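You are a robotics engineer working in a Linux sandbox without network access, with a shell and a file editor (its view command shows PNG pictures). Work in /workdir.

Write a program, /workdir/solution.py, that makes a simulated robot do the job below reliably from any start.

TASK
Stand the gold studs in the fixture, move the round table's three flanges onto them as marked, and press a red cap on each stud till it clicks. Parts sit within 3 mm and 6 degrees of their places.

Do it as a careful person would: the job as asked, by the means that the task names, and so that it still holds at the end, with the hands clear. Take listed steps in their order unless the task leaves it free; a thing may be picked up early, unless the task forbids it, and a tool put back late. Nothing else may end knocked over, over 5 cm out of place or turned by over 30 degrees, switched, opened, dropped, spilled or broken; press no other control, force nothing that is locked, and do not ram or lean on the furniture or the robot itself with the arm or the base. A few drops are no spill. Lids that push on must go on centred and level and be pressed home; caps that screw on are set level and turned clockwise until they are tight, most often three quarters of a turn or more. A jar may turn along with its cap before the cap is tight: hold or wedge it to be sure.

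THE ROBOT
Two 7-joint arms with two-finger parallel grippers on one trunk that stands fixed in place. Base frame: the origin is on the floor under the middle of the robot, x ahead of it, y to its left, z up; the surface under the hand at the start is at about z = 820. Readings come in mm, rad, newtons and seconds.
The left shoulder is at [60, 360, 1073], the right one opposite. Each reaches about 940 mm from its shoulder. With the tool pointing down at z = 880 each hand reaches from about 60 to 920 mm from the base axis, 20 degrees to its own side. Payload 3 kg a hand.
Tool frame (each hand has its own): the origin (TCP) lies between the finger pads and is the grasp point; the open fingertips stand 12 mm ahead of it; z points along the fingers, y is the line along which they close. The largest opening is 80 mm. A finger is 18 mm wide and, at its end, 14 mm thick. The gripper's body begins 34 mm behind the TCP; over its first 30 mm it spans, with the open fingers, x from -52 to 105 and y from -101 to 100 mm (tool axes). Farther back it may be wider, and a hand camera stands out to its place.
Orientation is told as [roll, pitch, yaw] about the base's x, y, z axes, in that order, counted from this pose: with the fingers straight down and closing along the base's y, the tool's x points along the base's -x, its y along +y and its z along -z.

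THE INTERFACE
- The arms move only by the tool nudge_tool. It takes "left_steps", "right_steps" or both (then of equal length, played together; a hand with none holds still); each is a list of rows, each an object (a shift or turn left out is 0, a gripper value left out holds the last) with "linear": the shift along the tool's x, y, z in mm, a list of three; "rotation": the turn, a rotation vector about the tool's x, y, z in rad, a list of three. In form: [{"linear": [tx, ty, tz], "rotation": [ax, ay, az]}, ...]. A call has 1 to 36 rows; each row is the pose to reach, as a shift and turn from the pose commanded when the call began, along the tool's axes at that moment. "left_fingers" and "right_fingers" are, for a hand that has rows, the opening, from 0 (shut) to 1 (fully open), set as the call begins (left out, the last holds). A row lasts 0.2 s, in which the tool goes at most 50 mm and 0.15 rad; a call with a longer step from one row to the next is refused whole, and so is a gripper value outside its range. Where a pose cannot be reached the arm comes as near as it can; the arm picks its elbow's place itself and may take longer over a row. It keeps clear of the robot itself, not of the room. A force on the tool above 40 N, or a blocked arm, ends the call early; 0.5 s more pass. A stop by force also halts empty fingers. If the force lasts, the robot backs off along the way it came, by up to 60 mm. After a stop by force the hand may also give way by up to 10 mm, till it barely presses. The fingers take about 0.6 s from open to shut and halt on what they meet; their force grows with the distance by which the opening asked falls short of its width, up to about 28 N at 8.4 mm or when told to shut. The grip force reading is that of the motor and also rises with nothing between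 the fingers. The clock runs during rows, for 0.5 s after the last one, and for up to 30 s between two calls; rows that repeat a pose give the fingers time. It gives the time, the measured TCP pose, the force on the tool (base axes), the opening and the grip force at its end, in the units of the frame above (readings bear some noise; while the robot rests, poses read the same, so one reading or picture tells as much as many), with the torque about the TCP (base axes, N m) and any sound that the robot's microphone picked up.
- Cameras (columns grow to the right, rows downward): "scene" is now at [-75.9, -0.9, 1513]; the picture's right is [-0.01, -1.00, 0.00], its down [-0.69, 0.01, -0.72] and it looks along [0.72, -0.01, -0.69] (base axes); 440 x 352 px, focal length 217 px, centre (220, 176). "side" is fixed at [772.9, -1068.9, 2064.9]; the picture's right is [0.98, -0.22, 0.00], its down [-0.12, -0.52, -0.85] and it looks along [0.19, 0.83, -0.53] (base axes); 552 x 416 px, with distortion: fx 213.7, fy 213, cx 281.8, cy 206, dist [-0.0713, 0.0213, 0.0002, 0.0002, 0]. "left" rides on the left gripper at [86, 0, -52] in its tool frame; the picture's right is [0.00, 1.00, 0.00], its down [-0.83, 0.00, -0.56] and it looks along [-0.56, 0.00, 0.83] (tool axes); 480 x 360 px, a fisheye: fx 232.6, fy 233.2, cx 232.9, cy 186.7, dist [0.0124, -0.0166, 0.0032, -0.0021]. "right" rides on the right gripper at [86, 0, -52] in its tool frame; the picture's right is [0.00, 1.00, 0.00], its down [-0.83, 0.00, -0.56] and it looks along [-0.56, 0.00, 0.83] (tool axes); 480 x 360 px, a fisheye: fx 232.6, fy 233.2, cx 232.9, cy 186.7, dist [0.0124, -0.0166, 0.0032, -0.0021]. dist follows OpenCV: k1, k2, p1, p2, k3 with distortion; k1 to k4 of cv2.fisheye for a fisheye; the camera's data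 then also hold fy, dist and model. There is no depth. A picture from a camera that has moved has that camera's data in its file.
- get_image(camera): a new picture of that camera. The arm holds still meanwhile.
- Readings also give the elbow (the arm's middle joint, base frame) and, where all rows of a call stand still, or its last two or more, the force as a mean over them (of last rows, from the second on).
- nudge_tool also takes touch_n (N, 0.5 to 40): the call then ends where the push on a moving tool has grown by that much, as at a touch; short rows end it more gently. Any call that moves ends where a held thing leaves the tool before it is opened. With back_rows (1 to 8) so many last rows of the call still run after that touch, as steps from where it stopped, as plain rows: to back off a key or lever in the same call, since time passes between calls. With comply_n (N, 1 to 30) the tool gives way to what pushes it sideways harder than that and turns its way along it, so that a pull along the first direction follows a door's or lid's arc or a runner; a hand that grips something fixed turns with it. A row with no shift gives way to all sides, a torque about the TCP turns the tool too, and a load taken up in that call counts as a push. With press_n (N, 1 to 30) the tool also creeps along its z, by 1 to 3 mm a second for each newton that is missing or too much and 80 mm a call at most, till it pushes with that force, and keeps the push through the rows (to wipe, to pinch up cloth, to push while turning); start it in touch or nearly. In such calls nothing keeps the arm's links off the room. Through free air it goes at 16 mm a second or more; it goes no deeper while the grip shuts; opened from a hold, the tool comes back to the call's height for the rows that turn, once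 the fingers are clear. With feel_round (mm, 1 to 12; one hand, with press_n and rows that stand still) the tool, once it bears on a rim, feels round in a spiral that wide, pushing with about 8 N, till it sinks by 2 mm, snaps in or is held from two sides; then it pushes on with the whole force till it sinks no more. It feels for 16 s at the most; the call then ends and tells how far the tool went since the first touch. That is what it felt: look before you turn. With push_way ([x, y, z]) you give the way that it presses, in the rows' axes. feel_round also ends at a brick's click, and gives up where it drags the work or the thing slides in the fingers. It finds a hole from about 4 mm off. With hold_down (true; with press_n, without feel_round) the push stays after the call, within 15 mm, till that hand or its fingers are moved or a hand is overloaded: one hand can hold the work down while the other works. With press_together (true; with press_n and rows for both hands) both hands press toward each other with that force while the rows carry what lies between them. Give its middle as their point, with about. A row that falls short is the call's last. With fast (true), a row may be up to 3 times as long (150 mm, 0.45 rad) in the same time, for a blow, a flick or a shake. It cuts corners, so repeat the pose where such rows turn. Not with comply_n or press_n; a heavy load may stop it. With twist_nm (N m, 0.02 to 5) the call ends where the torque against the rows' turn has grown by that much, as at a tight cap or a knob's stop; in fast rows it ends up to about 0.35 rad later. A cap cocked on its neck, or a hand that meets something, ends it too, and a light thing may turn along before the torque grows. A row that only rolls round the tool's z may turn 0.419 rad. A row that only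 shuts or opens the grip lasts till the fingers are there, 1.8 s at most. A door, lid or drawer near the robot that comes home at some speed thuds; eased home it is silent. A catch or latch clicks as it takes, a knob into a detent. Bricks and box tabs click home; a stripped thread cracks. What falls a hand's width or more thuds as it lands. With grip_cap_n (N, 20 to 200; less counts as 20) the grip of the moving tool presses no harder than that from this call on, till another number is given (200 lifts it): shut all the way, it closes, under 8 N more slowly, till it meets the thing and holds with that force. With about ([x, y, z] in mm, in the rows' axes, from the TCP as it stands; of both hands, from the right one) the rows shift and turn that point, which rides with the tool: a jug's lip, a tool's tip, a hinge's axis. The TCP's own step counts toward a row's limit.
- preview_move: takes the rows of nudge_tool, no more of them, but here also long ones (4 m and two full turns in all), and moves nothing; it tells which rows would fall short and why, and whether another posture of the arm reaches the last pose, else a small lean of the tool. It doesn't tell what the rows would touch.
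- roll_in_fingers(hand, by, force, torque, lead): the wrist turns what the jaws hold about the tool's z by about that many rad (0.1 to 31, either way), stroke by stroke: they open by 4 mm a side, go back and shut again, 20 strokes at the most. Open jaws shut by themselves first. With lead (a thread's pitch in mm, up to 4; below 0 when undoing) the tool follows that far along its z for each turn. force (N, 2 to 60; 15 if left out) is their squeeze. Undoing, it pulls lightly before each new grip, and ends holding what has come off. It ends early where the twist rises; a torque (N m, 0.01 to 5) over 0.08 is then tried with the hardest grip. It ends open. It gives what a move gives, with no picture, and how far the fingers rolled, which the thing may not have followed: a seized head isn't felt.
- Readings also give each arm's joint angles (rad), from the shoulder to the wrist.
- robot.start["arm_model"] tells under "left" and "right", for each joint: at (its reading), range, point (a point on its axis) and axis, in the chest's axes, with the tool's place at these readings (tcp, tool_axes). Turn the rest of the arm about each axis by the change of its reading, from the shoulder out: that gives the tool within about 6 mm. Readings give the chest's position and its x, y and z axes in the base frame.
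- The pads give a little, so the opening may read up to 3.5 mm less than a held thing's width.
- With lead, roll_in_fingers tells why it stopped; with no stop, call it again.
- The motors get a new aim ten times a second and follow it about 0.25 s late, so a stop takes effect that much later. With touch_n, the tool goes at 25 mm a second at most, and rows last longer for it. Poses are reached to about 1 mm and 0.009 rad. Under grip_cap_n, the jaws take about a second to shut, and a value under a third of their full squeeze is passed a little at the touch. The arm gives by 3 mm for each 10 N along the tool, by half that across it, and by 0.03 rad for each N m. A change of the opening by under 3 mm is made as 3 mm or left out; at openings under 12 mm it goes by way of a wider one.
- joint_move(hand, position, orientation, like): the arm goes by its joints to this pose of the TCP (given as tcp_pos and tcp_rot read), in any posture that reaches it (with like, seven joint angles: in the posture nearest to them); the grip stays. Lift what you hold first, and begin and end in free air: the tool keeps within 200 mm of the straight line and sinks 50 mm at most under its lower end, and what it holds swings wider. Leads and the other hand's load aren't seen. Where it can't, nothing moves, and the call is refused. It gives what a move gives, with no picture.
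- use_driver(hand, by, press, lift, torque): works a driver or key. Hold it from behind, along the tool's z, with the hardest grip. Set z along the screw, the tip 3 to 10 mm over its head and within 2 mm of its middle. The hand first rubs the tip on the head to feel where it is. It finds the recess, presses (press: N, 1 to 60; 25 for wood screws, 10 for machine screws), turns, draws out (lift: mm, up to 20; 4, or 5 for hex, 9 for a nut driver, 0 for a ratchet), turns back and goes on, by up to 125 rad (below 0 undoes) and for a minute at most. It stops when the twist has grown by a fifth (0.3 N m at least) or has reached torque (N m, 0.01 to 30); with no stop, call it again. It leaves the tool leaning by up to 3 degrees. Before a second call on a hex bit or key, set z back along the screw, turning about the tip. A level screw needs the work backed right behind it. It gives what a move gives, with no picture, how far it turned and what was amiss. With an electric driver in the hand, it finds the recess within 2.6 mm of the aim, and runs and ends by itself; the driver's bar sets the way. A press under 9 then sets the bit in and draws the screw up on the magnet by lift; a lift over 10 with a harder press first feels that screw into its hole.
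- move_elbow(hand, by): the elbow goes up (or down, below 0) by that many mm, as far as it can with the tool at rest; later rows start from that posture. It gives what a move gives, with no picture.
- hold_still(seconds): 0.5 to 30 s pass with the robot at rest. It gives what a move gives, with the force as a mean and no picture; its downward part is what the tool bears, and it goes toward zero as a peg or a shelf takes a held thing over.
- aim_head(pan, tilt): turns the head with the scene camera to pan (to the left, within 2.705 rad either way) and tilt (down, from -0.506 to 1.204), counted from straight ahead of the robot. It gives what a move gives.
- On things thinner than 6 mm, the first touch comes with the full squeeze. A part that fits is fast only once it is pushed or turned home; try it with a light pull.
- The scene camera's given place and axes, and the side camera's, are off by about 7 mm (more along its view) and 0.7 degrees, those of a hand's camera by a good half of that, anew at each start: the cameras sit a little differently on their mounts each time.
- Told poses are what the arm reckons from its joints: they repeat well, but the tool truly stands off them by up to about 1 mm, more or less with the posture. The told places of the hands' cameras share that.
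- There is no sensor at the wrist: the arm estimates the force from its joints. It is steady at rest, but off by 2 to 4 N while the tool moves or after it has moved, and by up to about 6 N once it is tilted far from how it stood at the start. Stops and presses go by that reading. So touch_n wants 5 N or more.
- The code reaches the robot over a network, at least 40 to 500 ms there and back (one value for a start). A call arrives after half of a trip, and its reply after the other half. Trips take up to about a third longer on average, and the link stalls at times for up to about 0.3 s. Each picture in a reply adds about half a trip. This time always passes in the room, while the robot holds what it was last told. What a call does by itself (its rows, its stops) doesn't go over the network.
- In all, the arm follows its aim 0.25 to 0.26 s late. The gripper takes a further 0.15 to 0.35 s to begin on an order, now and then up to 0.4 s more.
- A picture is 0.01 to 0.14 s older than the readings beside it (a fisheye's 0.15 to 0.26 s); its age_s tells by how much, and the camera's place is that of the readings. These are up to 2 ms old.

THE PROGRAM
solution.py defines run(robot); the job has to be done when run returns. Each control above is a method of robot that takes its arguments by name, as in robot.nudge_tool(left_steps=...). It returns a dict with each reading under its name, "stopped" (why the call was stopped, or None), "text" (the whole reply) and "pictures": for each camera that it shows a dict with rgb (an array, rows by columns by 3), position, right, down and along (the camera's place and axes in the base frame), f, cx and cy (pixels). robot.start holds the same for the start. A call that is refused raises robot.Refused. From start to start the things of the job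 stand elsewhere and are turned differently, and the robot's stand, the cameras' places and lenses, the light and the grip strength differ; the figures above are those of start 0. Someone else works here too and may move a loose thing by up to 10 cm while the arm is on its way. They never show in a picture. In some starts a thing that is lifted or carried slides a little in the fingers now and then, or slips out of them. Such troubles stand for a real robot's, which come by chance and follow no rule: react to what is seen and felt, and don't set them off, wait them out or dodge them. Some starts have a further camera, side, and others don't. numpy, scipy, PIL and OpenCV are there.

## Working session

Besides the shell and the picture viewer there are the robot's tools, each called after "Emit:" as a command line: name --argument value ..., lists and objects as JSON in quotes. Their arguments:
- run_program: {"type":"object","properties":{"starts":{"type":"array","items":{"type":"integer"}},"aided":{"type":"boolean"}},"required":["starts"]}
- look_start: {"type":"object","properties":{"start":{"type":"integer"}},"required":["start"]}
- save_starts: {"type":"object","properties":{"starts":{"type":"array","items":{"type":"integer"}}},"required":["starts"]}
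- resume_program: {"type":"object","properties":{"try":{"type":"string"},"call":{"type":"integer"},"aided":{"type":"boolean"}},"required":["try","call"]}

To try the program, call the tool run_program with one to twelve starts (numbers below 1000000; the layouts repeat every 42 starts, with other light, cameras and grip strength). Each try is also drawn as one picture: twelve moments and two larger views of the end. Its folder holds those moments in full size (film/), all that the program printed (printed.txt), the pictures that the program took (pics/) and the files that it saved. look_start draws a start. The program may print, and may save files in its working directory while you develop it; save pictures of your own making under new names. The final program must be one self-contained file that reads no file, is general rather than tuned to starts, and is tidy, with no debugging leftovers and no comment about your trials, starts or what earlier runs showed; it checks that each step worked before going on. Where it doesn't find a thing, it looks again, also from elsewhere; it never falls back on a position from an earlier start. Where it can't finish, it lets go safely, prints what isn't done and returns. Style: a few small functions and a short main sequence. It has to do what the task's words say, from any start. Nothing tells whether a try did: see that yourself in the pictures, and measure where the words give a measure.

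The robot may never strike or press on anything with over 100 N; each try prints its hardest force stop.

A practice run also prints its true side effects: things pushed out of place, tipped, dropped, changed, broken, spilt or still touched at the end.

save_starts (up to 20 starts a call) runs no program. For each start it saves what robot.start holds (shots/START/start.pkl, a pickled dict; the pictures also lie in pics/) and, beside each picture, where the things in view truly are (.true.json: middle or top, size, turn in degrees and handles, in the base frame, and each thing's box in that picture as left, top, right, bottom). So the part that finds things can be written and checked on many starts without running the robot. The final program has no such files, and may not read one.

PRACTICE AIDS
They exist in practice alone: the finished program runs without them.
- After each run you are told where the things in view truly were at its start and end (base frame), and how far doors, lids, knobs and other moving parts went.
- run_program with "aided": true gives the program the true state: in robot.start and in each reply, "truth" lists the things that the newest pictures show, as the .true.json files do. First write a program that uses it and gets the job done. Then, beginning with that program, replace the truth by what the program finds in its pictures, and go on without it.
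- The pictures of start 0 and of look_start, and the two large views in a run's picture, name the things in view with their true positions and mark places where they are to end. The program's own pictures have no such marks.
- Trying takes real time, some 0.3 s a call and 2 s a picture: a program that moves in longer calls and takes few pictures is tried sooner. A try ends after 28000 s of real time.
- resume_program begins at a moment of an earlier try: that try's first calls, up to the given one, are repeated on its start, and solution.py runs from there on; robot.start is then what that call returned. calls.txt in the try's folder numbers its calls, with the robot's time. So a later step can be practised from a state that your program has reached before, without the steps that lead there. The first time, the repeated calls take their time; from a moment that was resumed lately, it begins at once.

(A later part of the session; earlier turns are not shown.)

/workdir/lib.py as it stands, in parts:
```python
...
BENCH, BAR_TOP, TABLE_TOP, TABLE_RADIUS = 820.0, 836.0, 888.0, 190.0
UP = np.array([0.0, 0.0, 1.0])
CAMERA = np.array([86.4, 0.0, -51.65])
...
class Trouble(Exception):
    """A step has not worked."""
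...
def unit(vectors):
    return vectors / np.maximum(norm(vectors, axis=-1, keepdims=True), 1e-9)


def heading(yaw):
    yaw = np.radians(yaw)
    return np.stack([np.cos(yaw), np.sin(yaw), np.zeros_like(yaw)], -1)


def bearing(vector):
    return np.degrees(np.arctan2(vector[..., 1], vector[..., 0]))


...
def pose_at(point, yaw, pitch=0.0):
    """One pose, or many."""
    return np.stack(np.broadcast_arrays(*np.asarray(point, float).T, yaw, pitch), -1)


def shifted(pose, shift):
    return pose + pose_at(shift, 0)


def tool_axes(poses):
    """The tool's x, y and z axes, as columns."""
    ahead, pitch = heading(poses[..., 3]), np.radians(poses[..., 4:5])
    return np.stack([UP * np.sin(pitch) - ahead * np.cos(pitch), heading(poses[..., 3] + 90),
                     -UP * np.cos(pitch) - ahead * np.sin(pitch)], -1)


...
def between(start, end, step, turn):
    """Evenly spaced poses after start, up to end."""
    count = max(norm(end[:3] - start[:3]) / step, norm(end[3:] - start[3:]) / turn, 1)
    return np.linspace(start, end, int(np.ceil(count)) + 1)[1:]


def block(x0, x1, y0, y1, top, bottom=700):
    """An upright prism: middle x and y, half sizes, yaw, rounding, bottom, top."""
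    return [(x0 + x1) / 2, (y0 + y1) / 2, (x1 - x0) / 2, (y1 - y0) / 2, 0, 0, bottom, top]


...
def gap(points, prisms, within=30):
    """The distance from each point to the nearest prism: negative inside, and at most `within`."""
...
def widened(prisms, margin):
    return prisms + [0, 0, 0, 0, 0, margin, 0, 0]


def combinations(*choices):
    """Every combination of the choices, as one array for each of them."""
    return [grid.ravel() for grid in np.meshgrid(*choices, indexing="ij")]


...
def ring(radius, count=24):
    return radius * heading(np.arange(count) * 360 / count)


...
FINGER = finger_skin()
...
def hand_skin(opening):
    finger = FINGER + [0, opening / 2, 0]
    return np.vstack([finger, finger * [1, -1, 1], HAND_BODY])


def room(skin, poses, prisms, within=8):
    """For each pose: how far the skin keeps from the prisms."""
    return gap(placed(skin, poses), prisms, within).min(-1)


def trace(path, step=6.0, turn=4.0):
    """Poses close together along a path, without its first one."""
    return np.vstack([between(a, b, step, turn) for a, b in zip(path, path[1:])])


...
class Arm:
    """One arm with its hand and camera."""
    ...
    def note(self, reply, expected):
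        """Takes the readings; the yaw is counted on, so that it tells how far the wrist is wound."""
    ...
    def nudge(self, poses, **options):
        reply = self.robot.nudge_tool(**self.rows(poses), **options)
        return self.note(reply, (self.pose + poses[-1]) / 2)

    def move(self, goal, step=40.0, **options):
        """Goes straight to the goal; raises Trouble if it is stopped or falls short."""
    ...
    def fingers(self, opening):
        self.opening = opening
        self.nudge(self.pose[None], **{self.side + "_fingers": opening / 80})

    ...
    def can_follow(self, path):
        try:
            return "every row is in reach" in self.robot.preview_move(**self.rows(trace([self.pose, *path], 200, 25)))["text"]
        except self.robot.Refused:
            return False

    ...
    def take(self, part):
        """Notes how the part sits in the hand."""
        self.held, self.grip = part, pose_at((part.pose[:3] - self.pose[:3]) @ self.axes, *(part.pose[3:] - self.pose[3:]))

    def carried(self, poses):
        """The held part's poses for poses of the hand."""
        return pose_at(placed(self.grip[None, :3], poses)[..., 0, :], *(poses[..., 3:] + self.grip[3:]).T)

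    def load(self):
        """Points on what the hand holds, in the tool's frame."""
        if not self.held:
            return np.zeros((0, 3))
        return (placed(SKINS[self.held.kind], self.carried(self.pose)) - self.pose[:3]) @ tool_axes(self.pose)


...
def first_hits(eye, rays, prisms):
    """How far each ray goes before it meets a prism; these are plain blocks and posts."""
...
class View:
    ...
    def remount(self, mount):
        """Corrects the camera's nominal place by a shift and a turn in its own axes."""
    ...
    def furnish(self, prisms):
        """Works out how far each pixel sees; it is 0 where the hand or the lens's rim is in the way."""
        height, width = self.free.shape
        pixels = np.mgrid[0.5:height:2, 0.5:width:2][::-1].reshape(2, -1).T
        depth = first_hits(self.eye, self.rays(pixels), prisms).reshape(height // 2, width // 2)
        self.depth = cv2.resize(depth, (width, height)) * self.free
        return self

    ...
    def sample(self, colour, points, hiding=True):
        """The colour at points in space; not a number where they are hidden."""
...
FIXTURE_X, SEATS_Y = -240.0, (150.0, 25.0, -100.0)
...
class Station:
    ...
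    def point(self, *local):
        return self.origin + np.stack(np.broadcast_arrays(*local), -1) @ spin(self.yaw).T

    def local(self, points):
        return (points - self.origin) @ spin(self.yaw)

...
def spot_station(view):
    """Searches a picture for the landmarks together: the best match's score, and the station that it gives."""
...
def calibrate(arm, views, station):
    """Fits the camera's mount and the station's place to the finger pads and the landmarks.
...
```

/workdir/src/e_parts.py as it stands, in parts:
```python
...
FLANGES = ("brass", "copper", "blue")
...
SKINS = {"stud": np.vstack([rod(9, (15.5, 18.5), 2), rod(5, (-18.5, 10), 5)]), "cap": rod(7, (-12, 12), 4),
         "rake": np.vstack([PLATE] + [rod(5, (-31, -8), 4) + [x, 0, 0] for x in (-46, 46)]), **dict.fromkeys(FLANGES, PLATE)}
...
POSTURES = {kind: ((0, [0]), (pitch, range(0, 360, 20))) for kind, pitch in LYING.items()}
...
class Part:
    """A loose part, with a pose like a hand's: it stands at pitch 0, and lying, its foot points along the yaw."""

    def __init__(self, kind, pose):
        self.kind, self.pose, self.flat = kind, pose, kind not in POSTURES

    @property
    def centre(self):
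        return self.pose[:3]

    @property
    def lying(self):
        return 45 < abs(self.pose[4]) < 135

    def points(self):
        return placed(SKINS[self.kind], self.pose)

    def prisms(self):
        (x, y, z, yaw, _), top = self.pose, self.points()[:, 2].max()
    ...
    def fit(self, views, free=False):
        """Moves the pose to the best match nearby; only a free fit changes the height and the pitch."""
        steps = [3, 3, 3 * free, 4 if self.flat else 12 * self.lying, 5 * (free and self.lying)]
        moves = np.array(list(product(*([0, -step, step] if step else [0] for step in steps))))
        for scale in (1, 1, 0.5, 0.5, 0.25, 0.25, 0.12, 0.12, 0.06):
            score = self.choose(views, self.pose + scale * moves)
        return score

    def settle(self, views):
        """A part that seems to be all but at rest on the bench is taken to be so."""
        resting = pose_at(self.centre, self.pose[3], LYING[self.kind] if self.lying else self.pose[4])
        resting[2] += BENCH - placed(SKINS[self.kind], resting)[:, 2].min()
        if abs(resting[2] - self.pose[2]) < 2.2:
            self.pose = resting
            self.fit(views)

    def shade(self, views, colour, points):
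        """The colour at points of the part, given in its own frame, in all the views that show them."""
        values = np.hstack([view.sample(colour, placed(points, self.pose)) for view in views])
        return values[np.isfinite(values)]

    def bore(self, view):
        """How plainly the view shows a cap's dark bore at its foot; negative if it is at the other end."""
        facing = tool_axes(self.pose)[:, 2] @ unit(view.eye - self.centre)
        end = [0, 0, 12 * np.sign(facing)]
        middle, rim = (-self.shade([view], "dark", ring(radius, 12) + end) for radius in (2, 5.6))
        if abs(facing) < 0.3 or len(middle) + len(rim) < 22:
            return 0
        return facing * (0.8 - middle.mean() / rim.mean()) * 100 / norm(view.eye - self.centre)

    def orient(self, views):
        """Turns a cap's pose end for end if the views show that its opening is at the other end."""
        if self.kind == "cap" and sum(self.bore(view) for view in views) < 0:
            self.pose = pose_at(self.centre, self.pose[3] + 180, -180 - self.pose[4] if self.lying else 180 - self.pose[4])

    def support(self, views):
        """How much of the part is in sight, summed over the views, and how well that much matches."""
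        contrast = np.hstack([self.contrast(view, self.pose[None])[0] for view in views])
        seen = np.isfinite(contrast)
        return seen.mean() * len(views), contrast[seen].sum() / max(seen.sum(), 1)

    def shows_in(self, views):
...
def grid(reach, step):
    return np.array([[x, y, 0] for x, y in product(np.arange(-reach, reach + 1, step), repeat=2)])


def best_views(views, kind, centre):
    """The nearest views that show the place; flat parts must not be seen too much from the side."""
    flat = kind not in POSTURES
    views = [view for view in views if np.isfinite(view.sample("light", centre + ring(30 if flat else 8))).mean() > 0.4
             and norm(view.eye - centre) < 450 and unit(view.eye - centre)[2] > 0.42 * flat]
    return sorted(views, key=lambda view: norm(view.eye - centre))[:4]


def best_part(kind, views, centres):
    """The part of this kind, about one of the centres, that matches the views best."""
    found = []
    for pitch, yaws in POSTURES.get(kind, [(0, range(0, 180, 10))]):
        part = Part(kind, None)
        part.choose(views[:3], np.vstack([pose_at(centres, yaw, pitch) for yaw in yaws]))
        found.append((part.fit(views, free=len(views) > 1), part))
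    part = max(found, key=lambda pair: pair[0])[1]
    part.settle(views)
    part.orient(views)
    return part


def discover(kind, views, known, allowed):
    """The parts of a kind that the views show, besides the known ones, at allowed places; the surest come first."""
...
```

View /workdir/v/m1.png

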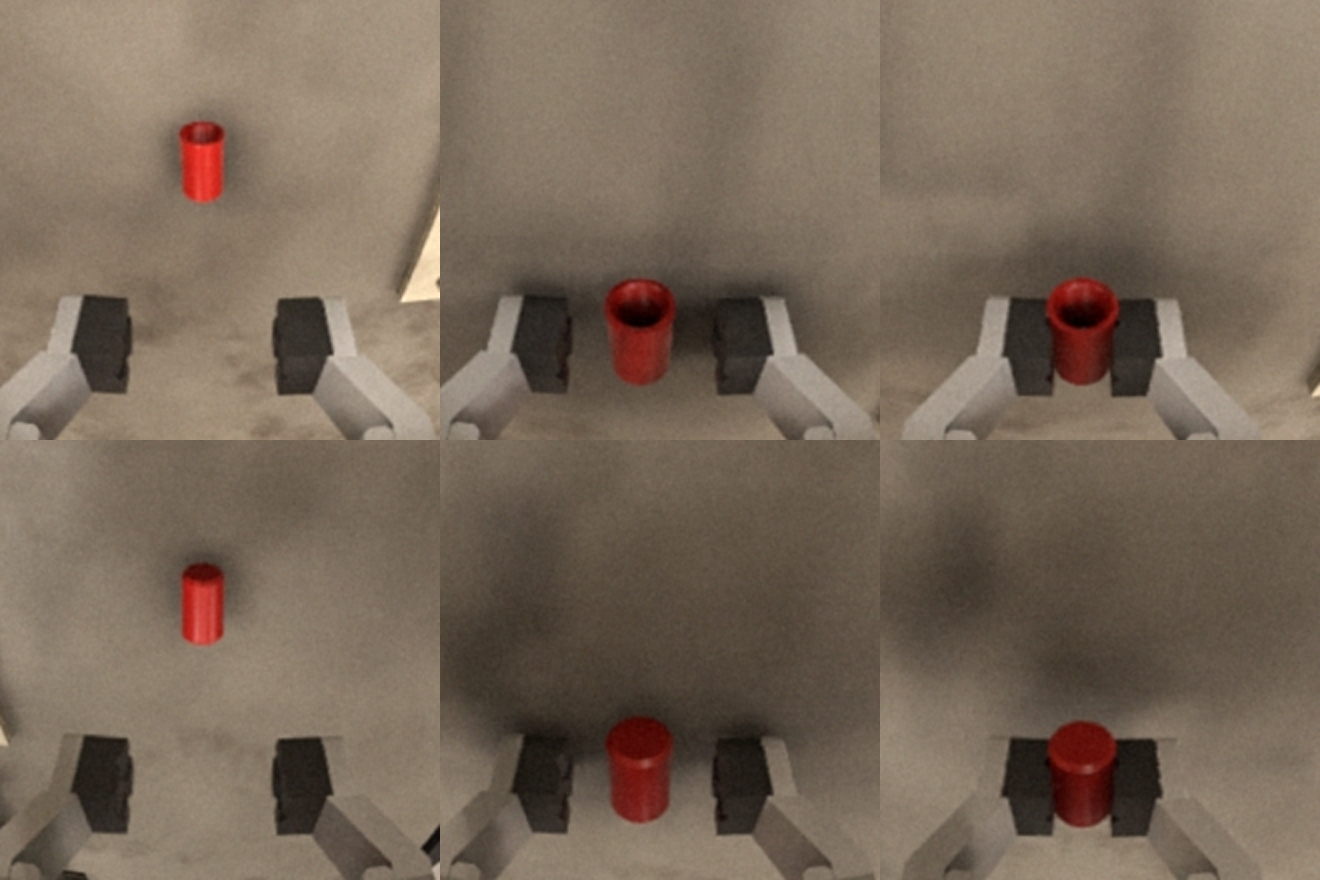

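```bash
cd /workdir; cut -c1-330 runs/010_start0/printed.txt | head -40; echo; sed -n '/^def run/,$p' runs/010_start0/solution.py; echo; cut -c1-260 runs/015_start0/printed.txt | head -30; sed -n '/^def run/,$p' runs/015_start0/solution.py
```

```text
grip 8.8 [547.   35.  848.2]
0 touch [ 0.1  0.2 -3.5] [0.1 0.  0.5] stopped in row 8 (left hand): the force on the tool changed by as much as was asked; the commanded pose now lies on the row's line, as far along as the tool got 17.6 2.098576545715332
0 feel [ 0.8 -1.4 -3.6] [ 0.1 -1.1 -0.4] stopped in row 3 (left hand): it sank and bears again, or is held from two sides; the commanded pose is now the measured one 24.4 5.825261831283569
time_s: 24.4
left_tcp_pos: [575.8, 127.6, 860.6]
left_tcp_rot: [0.005, 0.004, 0.0]
left_contact_force: [0.1, -1.1, -0.4]
left_mean force: [-1.19, -0.82, 7.22]
left_torque: [0.09, 0.06, -0.04]
left_grip_width: 8.8
left_finger_force: 27.9
left_joint angles: [0.291, 0.379, 0.131, 2.161, -0.089, 0.614, 0.487]
left_elbow: [241.0, 294.0, 1336.1]
right_tcp_pos: [449.8, -400.0, 1100.1]
right_tcp_rot: [0.0, 0.0, 0.0]
right_contact_force: [1.2, -0.6, -0.4]
right_mean force: [0.71, -0.53, -0.38]
right_torque: [0.08, 0.23, -0.23]
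right_grip_width: 80.0
right_finger_force: 0.1
right_joint angles: [0.054, -0.508, -0.141, 2.496, -0.075, 1.15, -0.037]
right_elbow: [-21.9, -375.9, 1389.0]
left joints allow a turn about the tool's z of: [4.712, -2.269]
the left tool went since the first touch: [0.6, -1.6, -0.1]
chest position: [0.1, -0.0, 1073.0]
chest axes: [[1.0, 0.0, 0.0], [0.0, 1.0, 0.0], [0.0, 0.0, 1.0]]
head pan, tilt: [-0.01, 0.764]
stopped in row 3 (left hand): it sank and bears again, or is held from two sides; the commanded pose is now the measured one
1 touch [-0.5  0.2 -3.5] [ 0.   0.4 -0.7] stopped in row 9 (left hand): the force on the tool changed by as much as was asked; the commanded pose now lies on the row's line, as far along as the tool got 29.8 2.0468430519104004
1 feel [ 0.  -1.5 -4.1] [-2.1 -0.1  0.7] stopped in row 3 (left hand): it sank and bears again, or is held from two sides; the commanded pose is now the measured one 38.5 8.214390754699707
{'stopped': 'stopped in row 3 (left hand): it sank and bears again, or is held from two sides; the commanded pose is now the measured one', 'time_s': 38.5, 'the left tool went since the first touch': [0.1, -1.5, -0.5], 'stopped in row 3 (left hand)': 'it sank and bears again, or is held from two sides; the commanded pose is now 
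2 touch [ 0.   0.4 -1.2] [ 0.3  0.8 -0.1] stopped in row 7 (left hand): the force on the tool changed by as much as was asked; the commanded pose now lies on the row's line, as far along as the tool got 43.5 2.2624809741973877
2 feel [ 1.1 -0.9 -5.1] [-0.4 -1.8 -0.4] stopped in row 3 (left hand): it sank and bears again, or is held from two sides; the commanded pose is now the measured one 56.3 13.179987668991089
{'stopped': 'stopped in row 3 (left hand): it sank and bears again, or is held from two sides; the commanded pose is now the measured one', 'time_s': 56.3, 'the left tool went since the first touch': [0.8, -1.1, -3.8], 'stopped in row 3 (left hand)': 'it sank and bears again, or is held from two sides; the commanded pose is now 
3 touch [ 0.3  0.1 -1.8] [-1.1 -0.5  0.2] stopped in row 7 (left hand): the force on the tool changed by as much as was asked; the commanded pose now lies on the row's line, as far along as the tool got 61.1 1.9835102558135986
3 feel [ 3.7  0.4 -5.3] [-0.5  1.1 -1.1] stopped in row 3 (left hand): it sank and bears again, or is held from two sides; the commanded pose is now the measured one 74.5 14.185755729675293
{'stopped': 'stopped in row 3 (left hand): it sank and bears again, or is held from two sides; the commanded pose is now the measured one', 'time_s': 74.5, 'the left tool went since the first touch': [3.2, 0.6, -3.3], 'stopped in row 3 (left hand)': 'it sank and bears again, or is held from two sides; the commanded pose is now t

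def run(robot):
    L=Arm(robot,'left'); R=Arm(robot,'right')
    np.set_printoptions(precision=2,suppress=True)
    R.move([450,-400,1100],ori(0))
    L.move([547+86,35,930],ori(0),grip=30); L.look('s_above')
    L.move([547,35,900]); L.look('s_hover')
    L.move([547,35,848],step=15); L.move([547,35,848]); L.look('s_pre')
    L.move(grip=0); print('grip',L.w,L.p); L.look('s_grip'); g=L.p.copy()
    L.move([547,35,900]); L.look('s_lift')
    L.move([575+86,129,945]); L.look('p_above')
    for k,off in enumerate([(0,0),(1.5,0),(0,1.5),(-2,-2)]):
        t=np.array([575+off[0]+g[0]-547,129+off[1],g[2]+16])
        L.move(t+[0,0,20],ori(0)); L.move(t+[0,0,3],ori(0)); L.move(t+[0,0,3],ori(0)); L.look('p_hover%d'%k)
        t0=time.time()
        r=L.move(t-[0,0,5],ori(0),step=1,touch_n=5); print(k,'touch',L.p-t,L.f,r['stopped'],r['time_s'],time.time()-t0)
        L.look('p_touch%d'%k)
        t0=time.time()
        r=L.take(robot.nudge_tool(left_steps=[dict(linear=[0,0,0])]*3,press_n=8,feel_round=3))
        print(k,'feel',L.p-t,L.f,r['stopped'],r['time_s'],time.time()-t0); print(r['text'][:1500] if k==0 else {a:b for a,b in r.items() if not a.startswith(('left','right','chest','head','text','truth'))})
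        L.look('p_feel%d'%k)
    L.move(grip=22); L.move(L.p+[0,0,40]); L.look('p_done')

(2.5, 0) touch [578.2 127.9 873.9] [-1.5  0.3 -0.5] {'stopped': None, 'time_s': 199.1} [([577.0, 128.0, 852.0], -46.0, 4), ([577.0, 128.0, 865.0], 162.0, 0)]
press [578.3 128.3 868.3] [-5.5  3.  14. ] 13.2 {'stopped': None, 'time_s': 203.0, 'heard': 'snap'} [([577.0, 128.0, 851.0], -46.0, 3), ([577.0, 128.0, 860.0], 163.0, 3)]
press [579.5 128.4 866.8] [-3.8  3.2 23.9] 13.2 {'stopped': None, 'time_s': 206.9} [([577.0, 129.0, 851.0], -45.0, 4), ([578.0, 129.0, 860.0], 165.0, 5)]
[([575.0, 129.0, 851.0], -45.0, 0), ([575.0, 129.0, 860.0], 165.0, 0)]
def run(robot):
    L=Arm(robot,'left'); R=Arm(robot,'right')
    np.set_printoptions(precision=2,suppress=True)
    def caps(c='left'): return [(t['centre'],t['yaw'],t['tilt']) for t in robot.get_image(camera=c)['truth'] if ('cap' in t['name'] or 'stud' in t['name']) and (t['centre'][2]>840)]
    def ex(r): return {a:b for a,b in r.items() if not a.startswith(('left','right','chest','head','text','truth','pictures','stopped in'))}
    for off in [(2.5,0),(0,2),(1.2,0),(0,-1),(0,0)]:
        t=np.array([575.7+off[0],128+off[1],894])
        L.move(t,ori(0)); L.move(t,ori(0))
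        r=L.move(t-[0,0,20],ori(0),step=1,touch_n=5); print(off,'touch',L.p,L.f,ex(r),caps()); L.look('k_touch%g_%g'%off)
        if L.p[2]<884: break
        L.move(L.p+[0,0,4])
    r=L.take(robot.nudge_tool(left_steps=[dict(linear=[0,0,0])]*15,press_n=15)); print('press',L.p,L.f,L.w,ex(r),caps()); L.look('k_press')
    r=L.take(robot.nudge_tool(left_steps=[dict(linear=[0,0,0])]*15,press_n=25)); print('press',L.p,L.f,L.w,ex(r),caps()); L.look('k_press2')
    L.move(grip=26); L.move(L.p+[0,0,30]); L.look('k_rel'); print(caps())
```

```bash
cd /workdir; python - <<'E'
p='/workdir/src/e_parts.py'; s=open(p).read()
a=s.index('    def bore(self'); b=s.index('    def support(self')
s=s[:a]+'''    def orient(self, view):
        """Turns a cap's pose end for end if a close view shows its dark bore at the other end than its foot."""
        facing = tool_axes(self.pose)[:, 2] @ unit(view.eye - self.centre)
        end = [0, 0, 12 * np.sign(facing)]
        bore, rim = (self.shade([view], "light", points + end) for points in (grid(2, 1) * 1.2, ring(6.1)))
        if self.kind == "cap" and abs(facing) > 0.62 and norm(view.eye - self.centre) < 150 and min(len(bore), len(rim)) > 12:
            if (np.percentile(bore, 20) < 0.65 * np.percentile(rim, 35)) != (facing > 0):
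                self.pose = pose_at(self.centre, self.pose[3] + 180, -180 - self.pose[4] if self.lying else 180 - self.pose[4])

'''+s[b:]
s=s.replace("    part.orient(views)\n","")
s=s.replace('''        self.kind, self.pose, self.flat = kind, pose, kind not in POSTURES
''','''        self.kind, self.pose, self.flat = kind, pose, kind not in POSTURES
''')
s=s.replace('''    def points(self):''','''    @property
    def standing(self):
        return abs(self.pose[4]) <= 45

    def points(self):''')
open(p,'w').write(s)
E
cat > src/f_cell.py <<'E'


# ---------------------------------------------------------------- moving about

class Cell:
    """The robot, and what it knows of its surroundings."""

    def __init__(self, robot):
        self.robot = robot
        self.arms = self.left, self.right = Arm(robot, "left"), Arm(robot, "right")
        self.station, self.parts, self.rake, self.rake_home = None, [], None, None
        self.focus, self.setbacks, self.chance = None, 0, np.random.default_rng(0)

    def all(self, *kinds):
        return [part for part in self.parts if part.kind in kinds]

    def obstacles(self, *ignored):
        return np.vstack([self.station.prisms()] + [part.prisms() for part in self.parts if part not in ignored])

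    def route(self, arm, start, goal):
        """The lowest way between two poses, each free from above, that keeps the hand and its load clear."""
        skin, prisms = np.vstack([hand_skin(arm.opening), arm.load()]), self.obstacles()
        ways = [[start, goal]] + [[pose_at([*start[:2], z], *start[3:]), pose_at([*goal[:2], z], *goal[3:])]
                                  for z in max(start[2], goal[2]) + np.arange(0, 400, 15)]
        for first, last in ways:
            if room(skin, between(first, last, 14, 7), prisms, 15).min() > 14:
                corners = [start, first, last, goal]
                return [b for a, b in zip(corners, corners[1:]) if norm(a - b) > 0.1] or [goal]
        raise Trouble("there is no free way")

    def routes(self, arm, goal):
        """The direct route, then one that turns the hand where the arm is at ease."""
        yield self.route(arm, arm.pose, goal)
        easy = arm.shoulder + 520 * heading(bearing(goal[:3] - arm.shoulder)) - 70 * UP
        stops = [arm.pose, pose_at(easy, *arm.pose[3:]), pose_at(easy, *goal[3:]), goal]
        yield [pose for start, end in zip(stops, stops[1:]) for pose in self.route(arm, start, end)]

    def park(self, arm):
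        """Puts the empty hand up out of the way, with the arm in its easy posture."""
        if not arm.parked:
            if arm.pose[2] < 1000:
                arm.nudge(between(arm.pose, pose_at([*arm.pose[:2], 1010], *arm.pose[3:]), 40, 7))
            like = [-0.35, -0.6, 0, 2.55, 0, 1.15, -0.35]
            arm.note(self.robot.joint_move(hand=arm.side, position=arm.rest[:3].tolist(), orientation=[0, 0, 0], like=like),
                     arm.rest)

    def try_travel(self, arm, path):
        """Goes to the start of the path if the arm can get there and follow it."""
        self.park(self.right if arm is self.left else self.left)
        for route in self.routes(arm, path[0]):
            if arm.can_follow([*route, *path[1:]]):
                for pose in route:
                    arm.move(pose, 28 if arm.held else 45)
                return True
        return False

    def ranked(self, arms, poses, costs):
        """Arm, pose and the pose's number, from the easiest on; after setbacks the order is stirred."""
        options = []
        for arm in arms:
            wound, strain = arm.wound(poses), arm.strain(poses)
            totals = costs + strain + 0.04 * abs(wound[:, 3] - arm.pose[3]) + 15 * arm.parked
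            totals += self.chance.normal(0, 3 * self.setbacks, len(poses))
            options += [(totals[k], arm, wound[k], k) for k in np.flatnonzero(strain < 100)]
        return [option[1:] for option in sorted(options, key=lambda option: option[0])]

    def begin(self, options):
        """Travels to the first of the options (arm, path, ...) that the arm can follow, and gives it; else None."""
        refused = []
        for option in options:
            arm, path = option[:2]
            if not any(other is arm and norm((path[-1] - pose) / [5, 5, 5, 1, 0.7]) < 18 for other, pose in refused):
                if self.try_travel(arm, path):
                    return option
                refused.append((arm, path[-1]))
            if len(refused) > 10:
                break
        return None
E
cat > src/g_look.py <<'E'


# ---------------------------------------------------------------- looking

NEEDED = {"brass": 1, "copper": 1, "blue": 1, "stud": 6, "cap": 6}
SURVEY = {      # place in the station, yaw, elevation and distance of each picture
    "left": [(-250, 30, 75, 55, 200), (-230, 20, 0, 68, 200), (0, 90, 20, 60, 230), (0, -90, -30, 60, 230),
             (-110, 0, -170, 85, 260), (-235, -120, -90, 58, 200),
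             (-150, 5, -2, 30, 215), (-143, -46, 18, 30, 215), (-124, -84, 34, 30, 215)],
    "right": [(-240, -270, 0, 65, 220), (-130, -270, 90, 75, 230), (-110, -330, 175, 72, 220),
              (-160, -520, 175, 72, 220), (-240, -500, 0, 65, 220), (-170, -420, -70, 65, 230)]}


def look(cell, arm):
    return arm.look().furnish(cell.station.prisms())


def look_at(cell, arms, target, yaw=None, elevation=55, distance=190, earlier=()):
    """A picture of the target from about the given direction, away from the earlier views; None if there is none."""
    turn, slope, pitch = combinations(np.arange(-180, 180, 30), np.unique([elevation, 22, 32, 45, 65]), np.arange(-30, 46, 15))
    yaws = turn + (yaw or 0)
    ways = UP * np.sin(np.radians(slope))[:, None] - heading(yaws) * np.cos(np.radians(slope))[:, None]
    poses = pose_at(target + distance * ways, yaws, pitch)
    poses[:, :3] -= tool_axes(poses) @ CAMERA
    good = (slope - pitch >= 40) & (slope - pitch <= 88) & (first_hits(target, ways, widened(cell.station.prisms(), 3)) > distance)
    for view in earlier:
        good &= ways @ unit(view.eye - target) < 0.9
    good[good] = room(hand_skin(max(arm.opening for arm in arms)), poses[good], cell.obstacles(), 10) > 8
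    costs = 2 * abs(slope - elevation) + 0.5 * abs(pitch) + abs(turn) * (yaw is not None)
    option = cell.begin((arm, [pose]) for arm, pose, _ in cell.ranked(arms, poses[good], costs[good]))
    return option and look(cell, option[0])


def allowed(station, kind, point):
    """Whether a part of the job can be there; spare parts and brass fittings lie elsewhere."""
    x, y, z = station.local(point)
    if np.hypot(x, y) < TABLE_RADIUS and z > 880:
        return kind in FLANGES
    return z < 890 and -510 < x < (-200 if kind in FLANGES else -20) and -760 < y < 450 and not (
        x > -275 and y > 220 or x > -100 and y < -630)


def review(cell, views):
    """Brings what is known of the parts up to date with the views."""
    for part in cell.all(*NEEDED):
        near = [view for view in best_views(views, part.kind, part.centre) if norm(view.eye - part.centre) < 270]
        if near and not covered(cell, part) and part.support(near)[0] > 0.7:
            part.fit(near, free=len(near) > 1)
            part.settle(near)
            if not part.shows_in(near):
                cell.parts.remove(part)
    for kind in lacking(cell):
        found = discover(kind, views, cell.parts, lambda *place: allowed(cell.station, *place))
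        cell.parts += found[:NEEDED[kind] - len(cell.all(kind))]


def covered(cell, part):
    """Whether a stud has a flange or a cap on it."""
    return part.kind == "stud" and any(
        other.centre[2] > BAR_TOP and norm(other.centre[:2] - part.centre[:2]) < (50 if other.flat else 5)
        for other in cell.all("cap", *FLANGES))


def lacking(cell):
    return [kind for kind, count in NEEDED.items() if len(cell.all(kind)) < count]


def look_round(cell, target, count=2):
    views = []
    for _ in range(count):
        views += filter(None, [look_at(cell, cell.arms, target, earlier=views)])
    review(cell, views)
    return views


def take_pictures(cell, arm):
    views = [look_at(cell, [arm], cell.station.point(x, y, 845 if x > -50 else 830), *direction)
             for x, y, *direction in SURVEY[arm.side]]
    return [view for view in views if view]


def find_station(cell):
    """Finds the station roughly, from high above."""
    cell.park(cell.right)
    for x, y in ((480, 180), (560, 60), (480, 300), (420, 60)):
        cell.left.move(pose_at([x, y, 1150], 0))
        score, station = spot_station(cell.left.look().furnish([block(-2000, 2000, -2000, 2000, BENCH)]))
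        if score > 0.35:
            return station
    raise Trouble("the fixture was not found")


def survey(cell):
    """Measures the station and both cameras, and finds the parts."""
    cell.station, views = find_station(cell), []
    for arm in cell.arms:
        pictures, station = take_pictures(cell, arm), cell.station
        for _ in range(3):
            station, share = calibrate(arm, pictures, station)
            if share > 0.75:
                break
        else:
            raise Trouble("the station was not made out")
        if arm is cell.left:
            cell.station = station
        arm.bias = cell.station.point(-220, -300, 0) - station.point(-220, -300, 0)
        arm.pose[:3] += arm.bias
        for view in pictures:
            view.tcp = view.tcp + arm.bias
            view.remount(arm.mount)
        views += [view.furnish(cell.station.prisms()) for view in pictures]
    review(cell, views)
    search(cell, views)


def search(cell, views=()):
    """Looks for lacking parts at the places that the views do not show well, the nearest first."""
    x, y = combinations(np.arange(-490, -30, 25), np.arange(-740, 300, 25))
    floor = cell.station.point(x, y, 843 - 14 * (abs(x - FIXTURE_X) > 25))
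    top = cell.station.point(*ring(120, 6)[:, :2].T, TABLE_TOP + 6)
    places = np.vstack([top, floor[gap(floor, cell.station.prisms()) > 0]])
    while lacking(cell):
        places = places[[any(allowed(cell.station, kind, place) for kind in lacking(cell)) for place in places]]
        for view in views:
            places = places[np.isnan(view.sample("light", places)) | (norm(places - view.eye, axis=1) > 270)]
        if not len(places):
            raise Trouble(f"not all parts were found ({', '.join(lacking(cell))})")
        place = min(places, key=lambda place: norm(place - (cell.station.point(-180, -150, 830) if cell.focus is None else cell.focus)))
        places, views = places[norm(places - place, axis=1) > 30], look_round(cell, place)
E
cat > src/h_grip.py <<'E'


# ---------------------------------------------------------------- gripping

PITCHES = (0, 12, -12, 24, -24, -33, 36, 45, 53)
TIPPING_PITCH = -30


def tip_drop(pitch):
    """How far the fingers' lowest corner is below the TCP."""
    return 12.5 * np.cos(np.radians(pitch)) + 9 * abs(np.sin(np.radians(pitch)))


def grips(anchor, width, span, yaws, pitches, depths, slides=(0,), cost=0):
    """Ways to pinch a line through the anchor: rows of pose, width and cost.

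    The line reaches span[0] along the yaw and span[1] up, both ways. The fingers end at a depth below the anchor, and
    the anchor is a slide ahead of the TCP. Grips that get little of the line between the pads cost more."""
    yaw, pitch, depth, slide = combinations(yaws, pitches, depths, slides)
    poses = pose_at(anchor - heading(yaw) * slide[:, None] + UP * (tip_drop(pitch) - depth)[:, None], yaw, pitch)
    line = (span[0] * heading(yaw) + span[1] * UP)[:, None] * np.linspace(-1, 1, 25)[:, None]
    x, _, z = np.moveaxis((anchor + line - poses[:, None, :3]) @ tool_axes(poses), -1, 0)
    held = np.minimum(np.mean((abs(x) < 8.5) & (z > -7) & (z < 11), 1) * 2 * max(span), 16)
    costs = cost + 0.3 * abs(pitch) + 2 * (16 - held) + 0.5 * abs(slide) + abs(depth - depths[0])
    return np.c_[poses, np.full(len(yaw), width), costs][held > 5]


def top_grips(part):
    """Grips straight from above on a standing stud or cap."""
    return grips(part.centre, DIAMETER[part.kind], (0, 12), np.arange(0, 360, 15), [0], [3.5])


def tipping_grips(part):
    """Grips from which the wrist can tip a lying part onto its foot, or lay down a cap that is upside down."""
    yaws, slide = ([part.pose[3]], 6 if part.kind == "cap" else 9) if part.lying else (np.arange(0, 360, 30), 2)
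    return grips(part.centre, DIAMETER[part.kind], (12, 0), yaws, [TIPPING_PITCH], [5.7], [slide], cost=-70)


def wall_grips(part, angles=(90, 270), sides=(-90,), pitches=(0,), cost=0):
    """Grips on a flange with one finger in its middle hole, at angles from its long axis."""
    return np.vstack([grips(part.centre + (27.3 if angle % 180 else 39) * heading(part.pose[3] + angle),
                            17 if angle % 180 else 40, (9, 0), part.pose[3] + angle - np.array(sides), pitches,
                            (3, 1.7, 0.5), cost=cost + 0.4 * abs(angle % 180 - 90)) for angle in angles])


def any_grips(part):
    """All grips by which a part can be carried."""
    if part.flat:
        return wall_grips(part, np.r_[0, 180, 62:119:14, 242:299:14], (90, -90), PITCHES)
    diameter, slides = DIAMETER[part.kind], np.arange(-12, 13, 3)
    if part.lying:
        length, yaw = 2 * SKINS[part.kind][:, 2].max(), part.pose[3]
        return np.vstack([tipping_grips(part),
                          grips(part.centre, diameter, (11, 0), yaw + np.r_[0, 180], PITCHES, (5.7, 4, 2.5), slides),
                          grips(part.centre, length, (7, 0), yaw + np.r_[90, -90], PITCHES, (5.7, 4, 2.5), slides, cost=15)])
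    rows = grips(part.centre, diameter, (0, 12), np.arange(0, 360, 15), PITCHES, (3.5, 9, 13), (0, 4, -4, 8, -8))
    return rows if part.standing else np.vstack([tipping_grips(part), rows])


def way_in(goal, opening, prisms, load, load_prisms):
    """A path from high up, by a point close by, to the goal, that is free for the hand and for the load; or None."""
    back = heading(goal[3]) * np.sign(goal[4])
    for slope in np.radians([90, 62, 45, 28] if goal[4] else [90]):
        near = shifted(goal, 42 * (UP * np.sin(slope) + back * np.cos(slope)))
        poses = trace([goal, near, shifted(near, 60 * UP)], 4)
        if room(hand_skin(opening), poses, prisms).min() > 0.9 and (
                room(load, poses, load_prisms).min() > min(room(load, goal, load_prisms), 0.5) - 0.3):
            return [shifted(near, 45 * UP), near, goal]
    return None


def approaches(cell, part, rows, arms):
    """The free ones of the grips, the best first: arm, path, opening and the width to expect."""
    others = cell.obstacles(part)
    prisms = widened(others if part.kind in FLANGES else cell.obstacles(), 1.5)
    rows = np.vstack([np.c_[rows, rows[:, 5] + play] + [0, 0, 0, 0, 0, 0, cost, 0] for play, cost in ((15, 0), (7, 12))])
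    for opening in np.unique(rows[:, 7]):
        some = np.flatnonzero(rows[:, 7] == opening)
        shut = hand_skin(rows[some[0], 5])[:2 * len(FINGER)]
        clear = np.minimum(room(hand_skin(opening), rows[some, :5], prisms, 2), room(shut, rows[some, :5], others, 2))
        rows = np.delete(rows, some[clear < 0.9], 0)
    for arm, pose, k in cell.ranked(arms, rows[:, :5], rows[:, 6]):
        path = way_in(pose, rows[k, 7], prisms, (part.points() - pose[:3]) @ tool_axes(pose), others)
        if path:
            yield arm, path, rows[k, 7], rows[k, 5]


def confirm(cell, part, view):
    """Fits a part to a close view of it, unless it is hidden there; raises Trouble if it is not in its place."""
    if part.support([view])[0] > 0.4:
        part.fit([view])
        if not part.shows_in([view]):
            cell.parts.remove(part)
            raise Trouble(f"a {part.kind} is not where it was")
        part.orient(view)


def pick(cell, part, choices, arms):
    """Picks the part up by the best of the grips that `choices` gives; the arm that has it, or None if none can."""
    for _ in range(4):
        option = cell.begin(approaches(cell, part, choices(part), arms))
        if not option:
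            return None
        (arm, (high, near, goal), opening, width), planned, cell.focus = option, part.pose, part.centre
        if opening != arm.opening:
            arm.fingers(opening)
        with arm.visit(near):
            confirm(cell, part, look(cell, arm))
            change = part.pose - planned
            if norm(change[:3]) < 2 and abs(change[3]) < (2.5 if part.flat else 8) and change[4] == 0:
                grasp(cell, arm, part, shifted(goal, change[:3]), width)
                return arm
    raise Trouble(f"a {part.kind} was not made out")


def grasp(cell, arm, part, goal, width):
    with arm.visit(goal, gently=True):
        if norm(arm.pose[:3] - goal[:3]) > 3.5:
            raise Trouble(f"the hand met something on its way to a {part.kind}")
        opening = arm.opening
        arm.fingers(0)
        if not width - 4 < arm.width < width + 2.5:
            arm.fingers(opening)
            raise Trouble(f"the fingers missed a {part.kind}")
        cell.parts.remove(part)
        arm.take(part)
E
```

```text
(no output)
```

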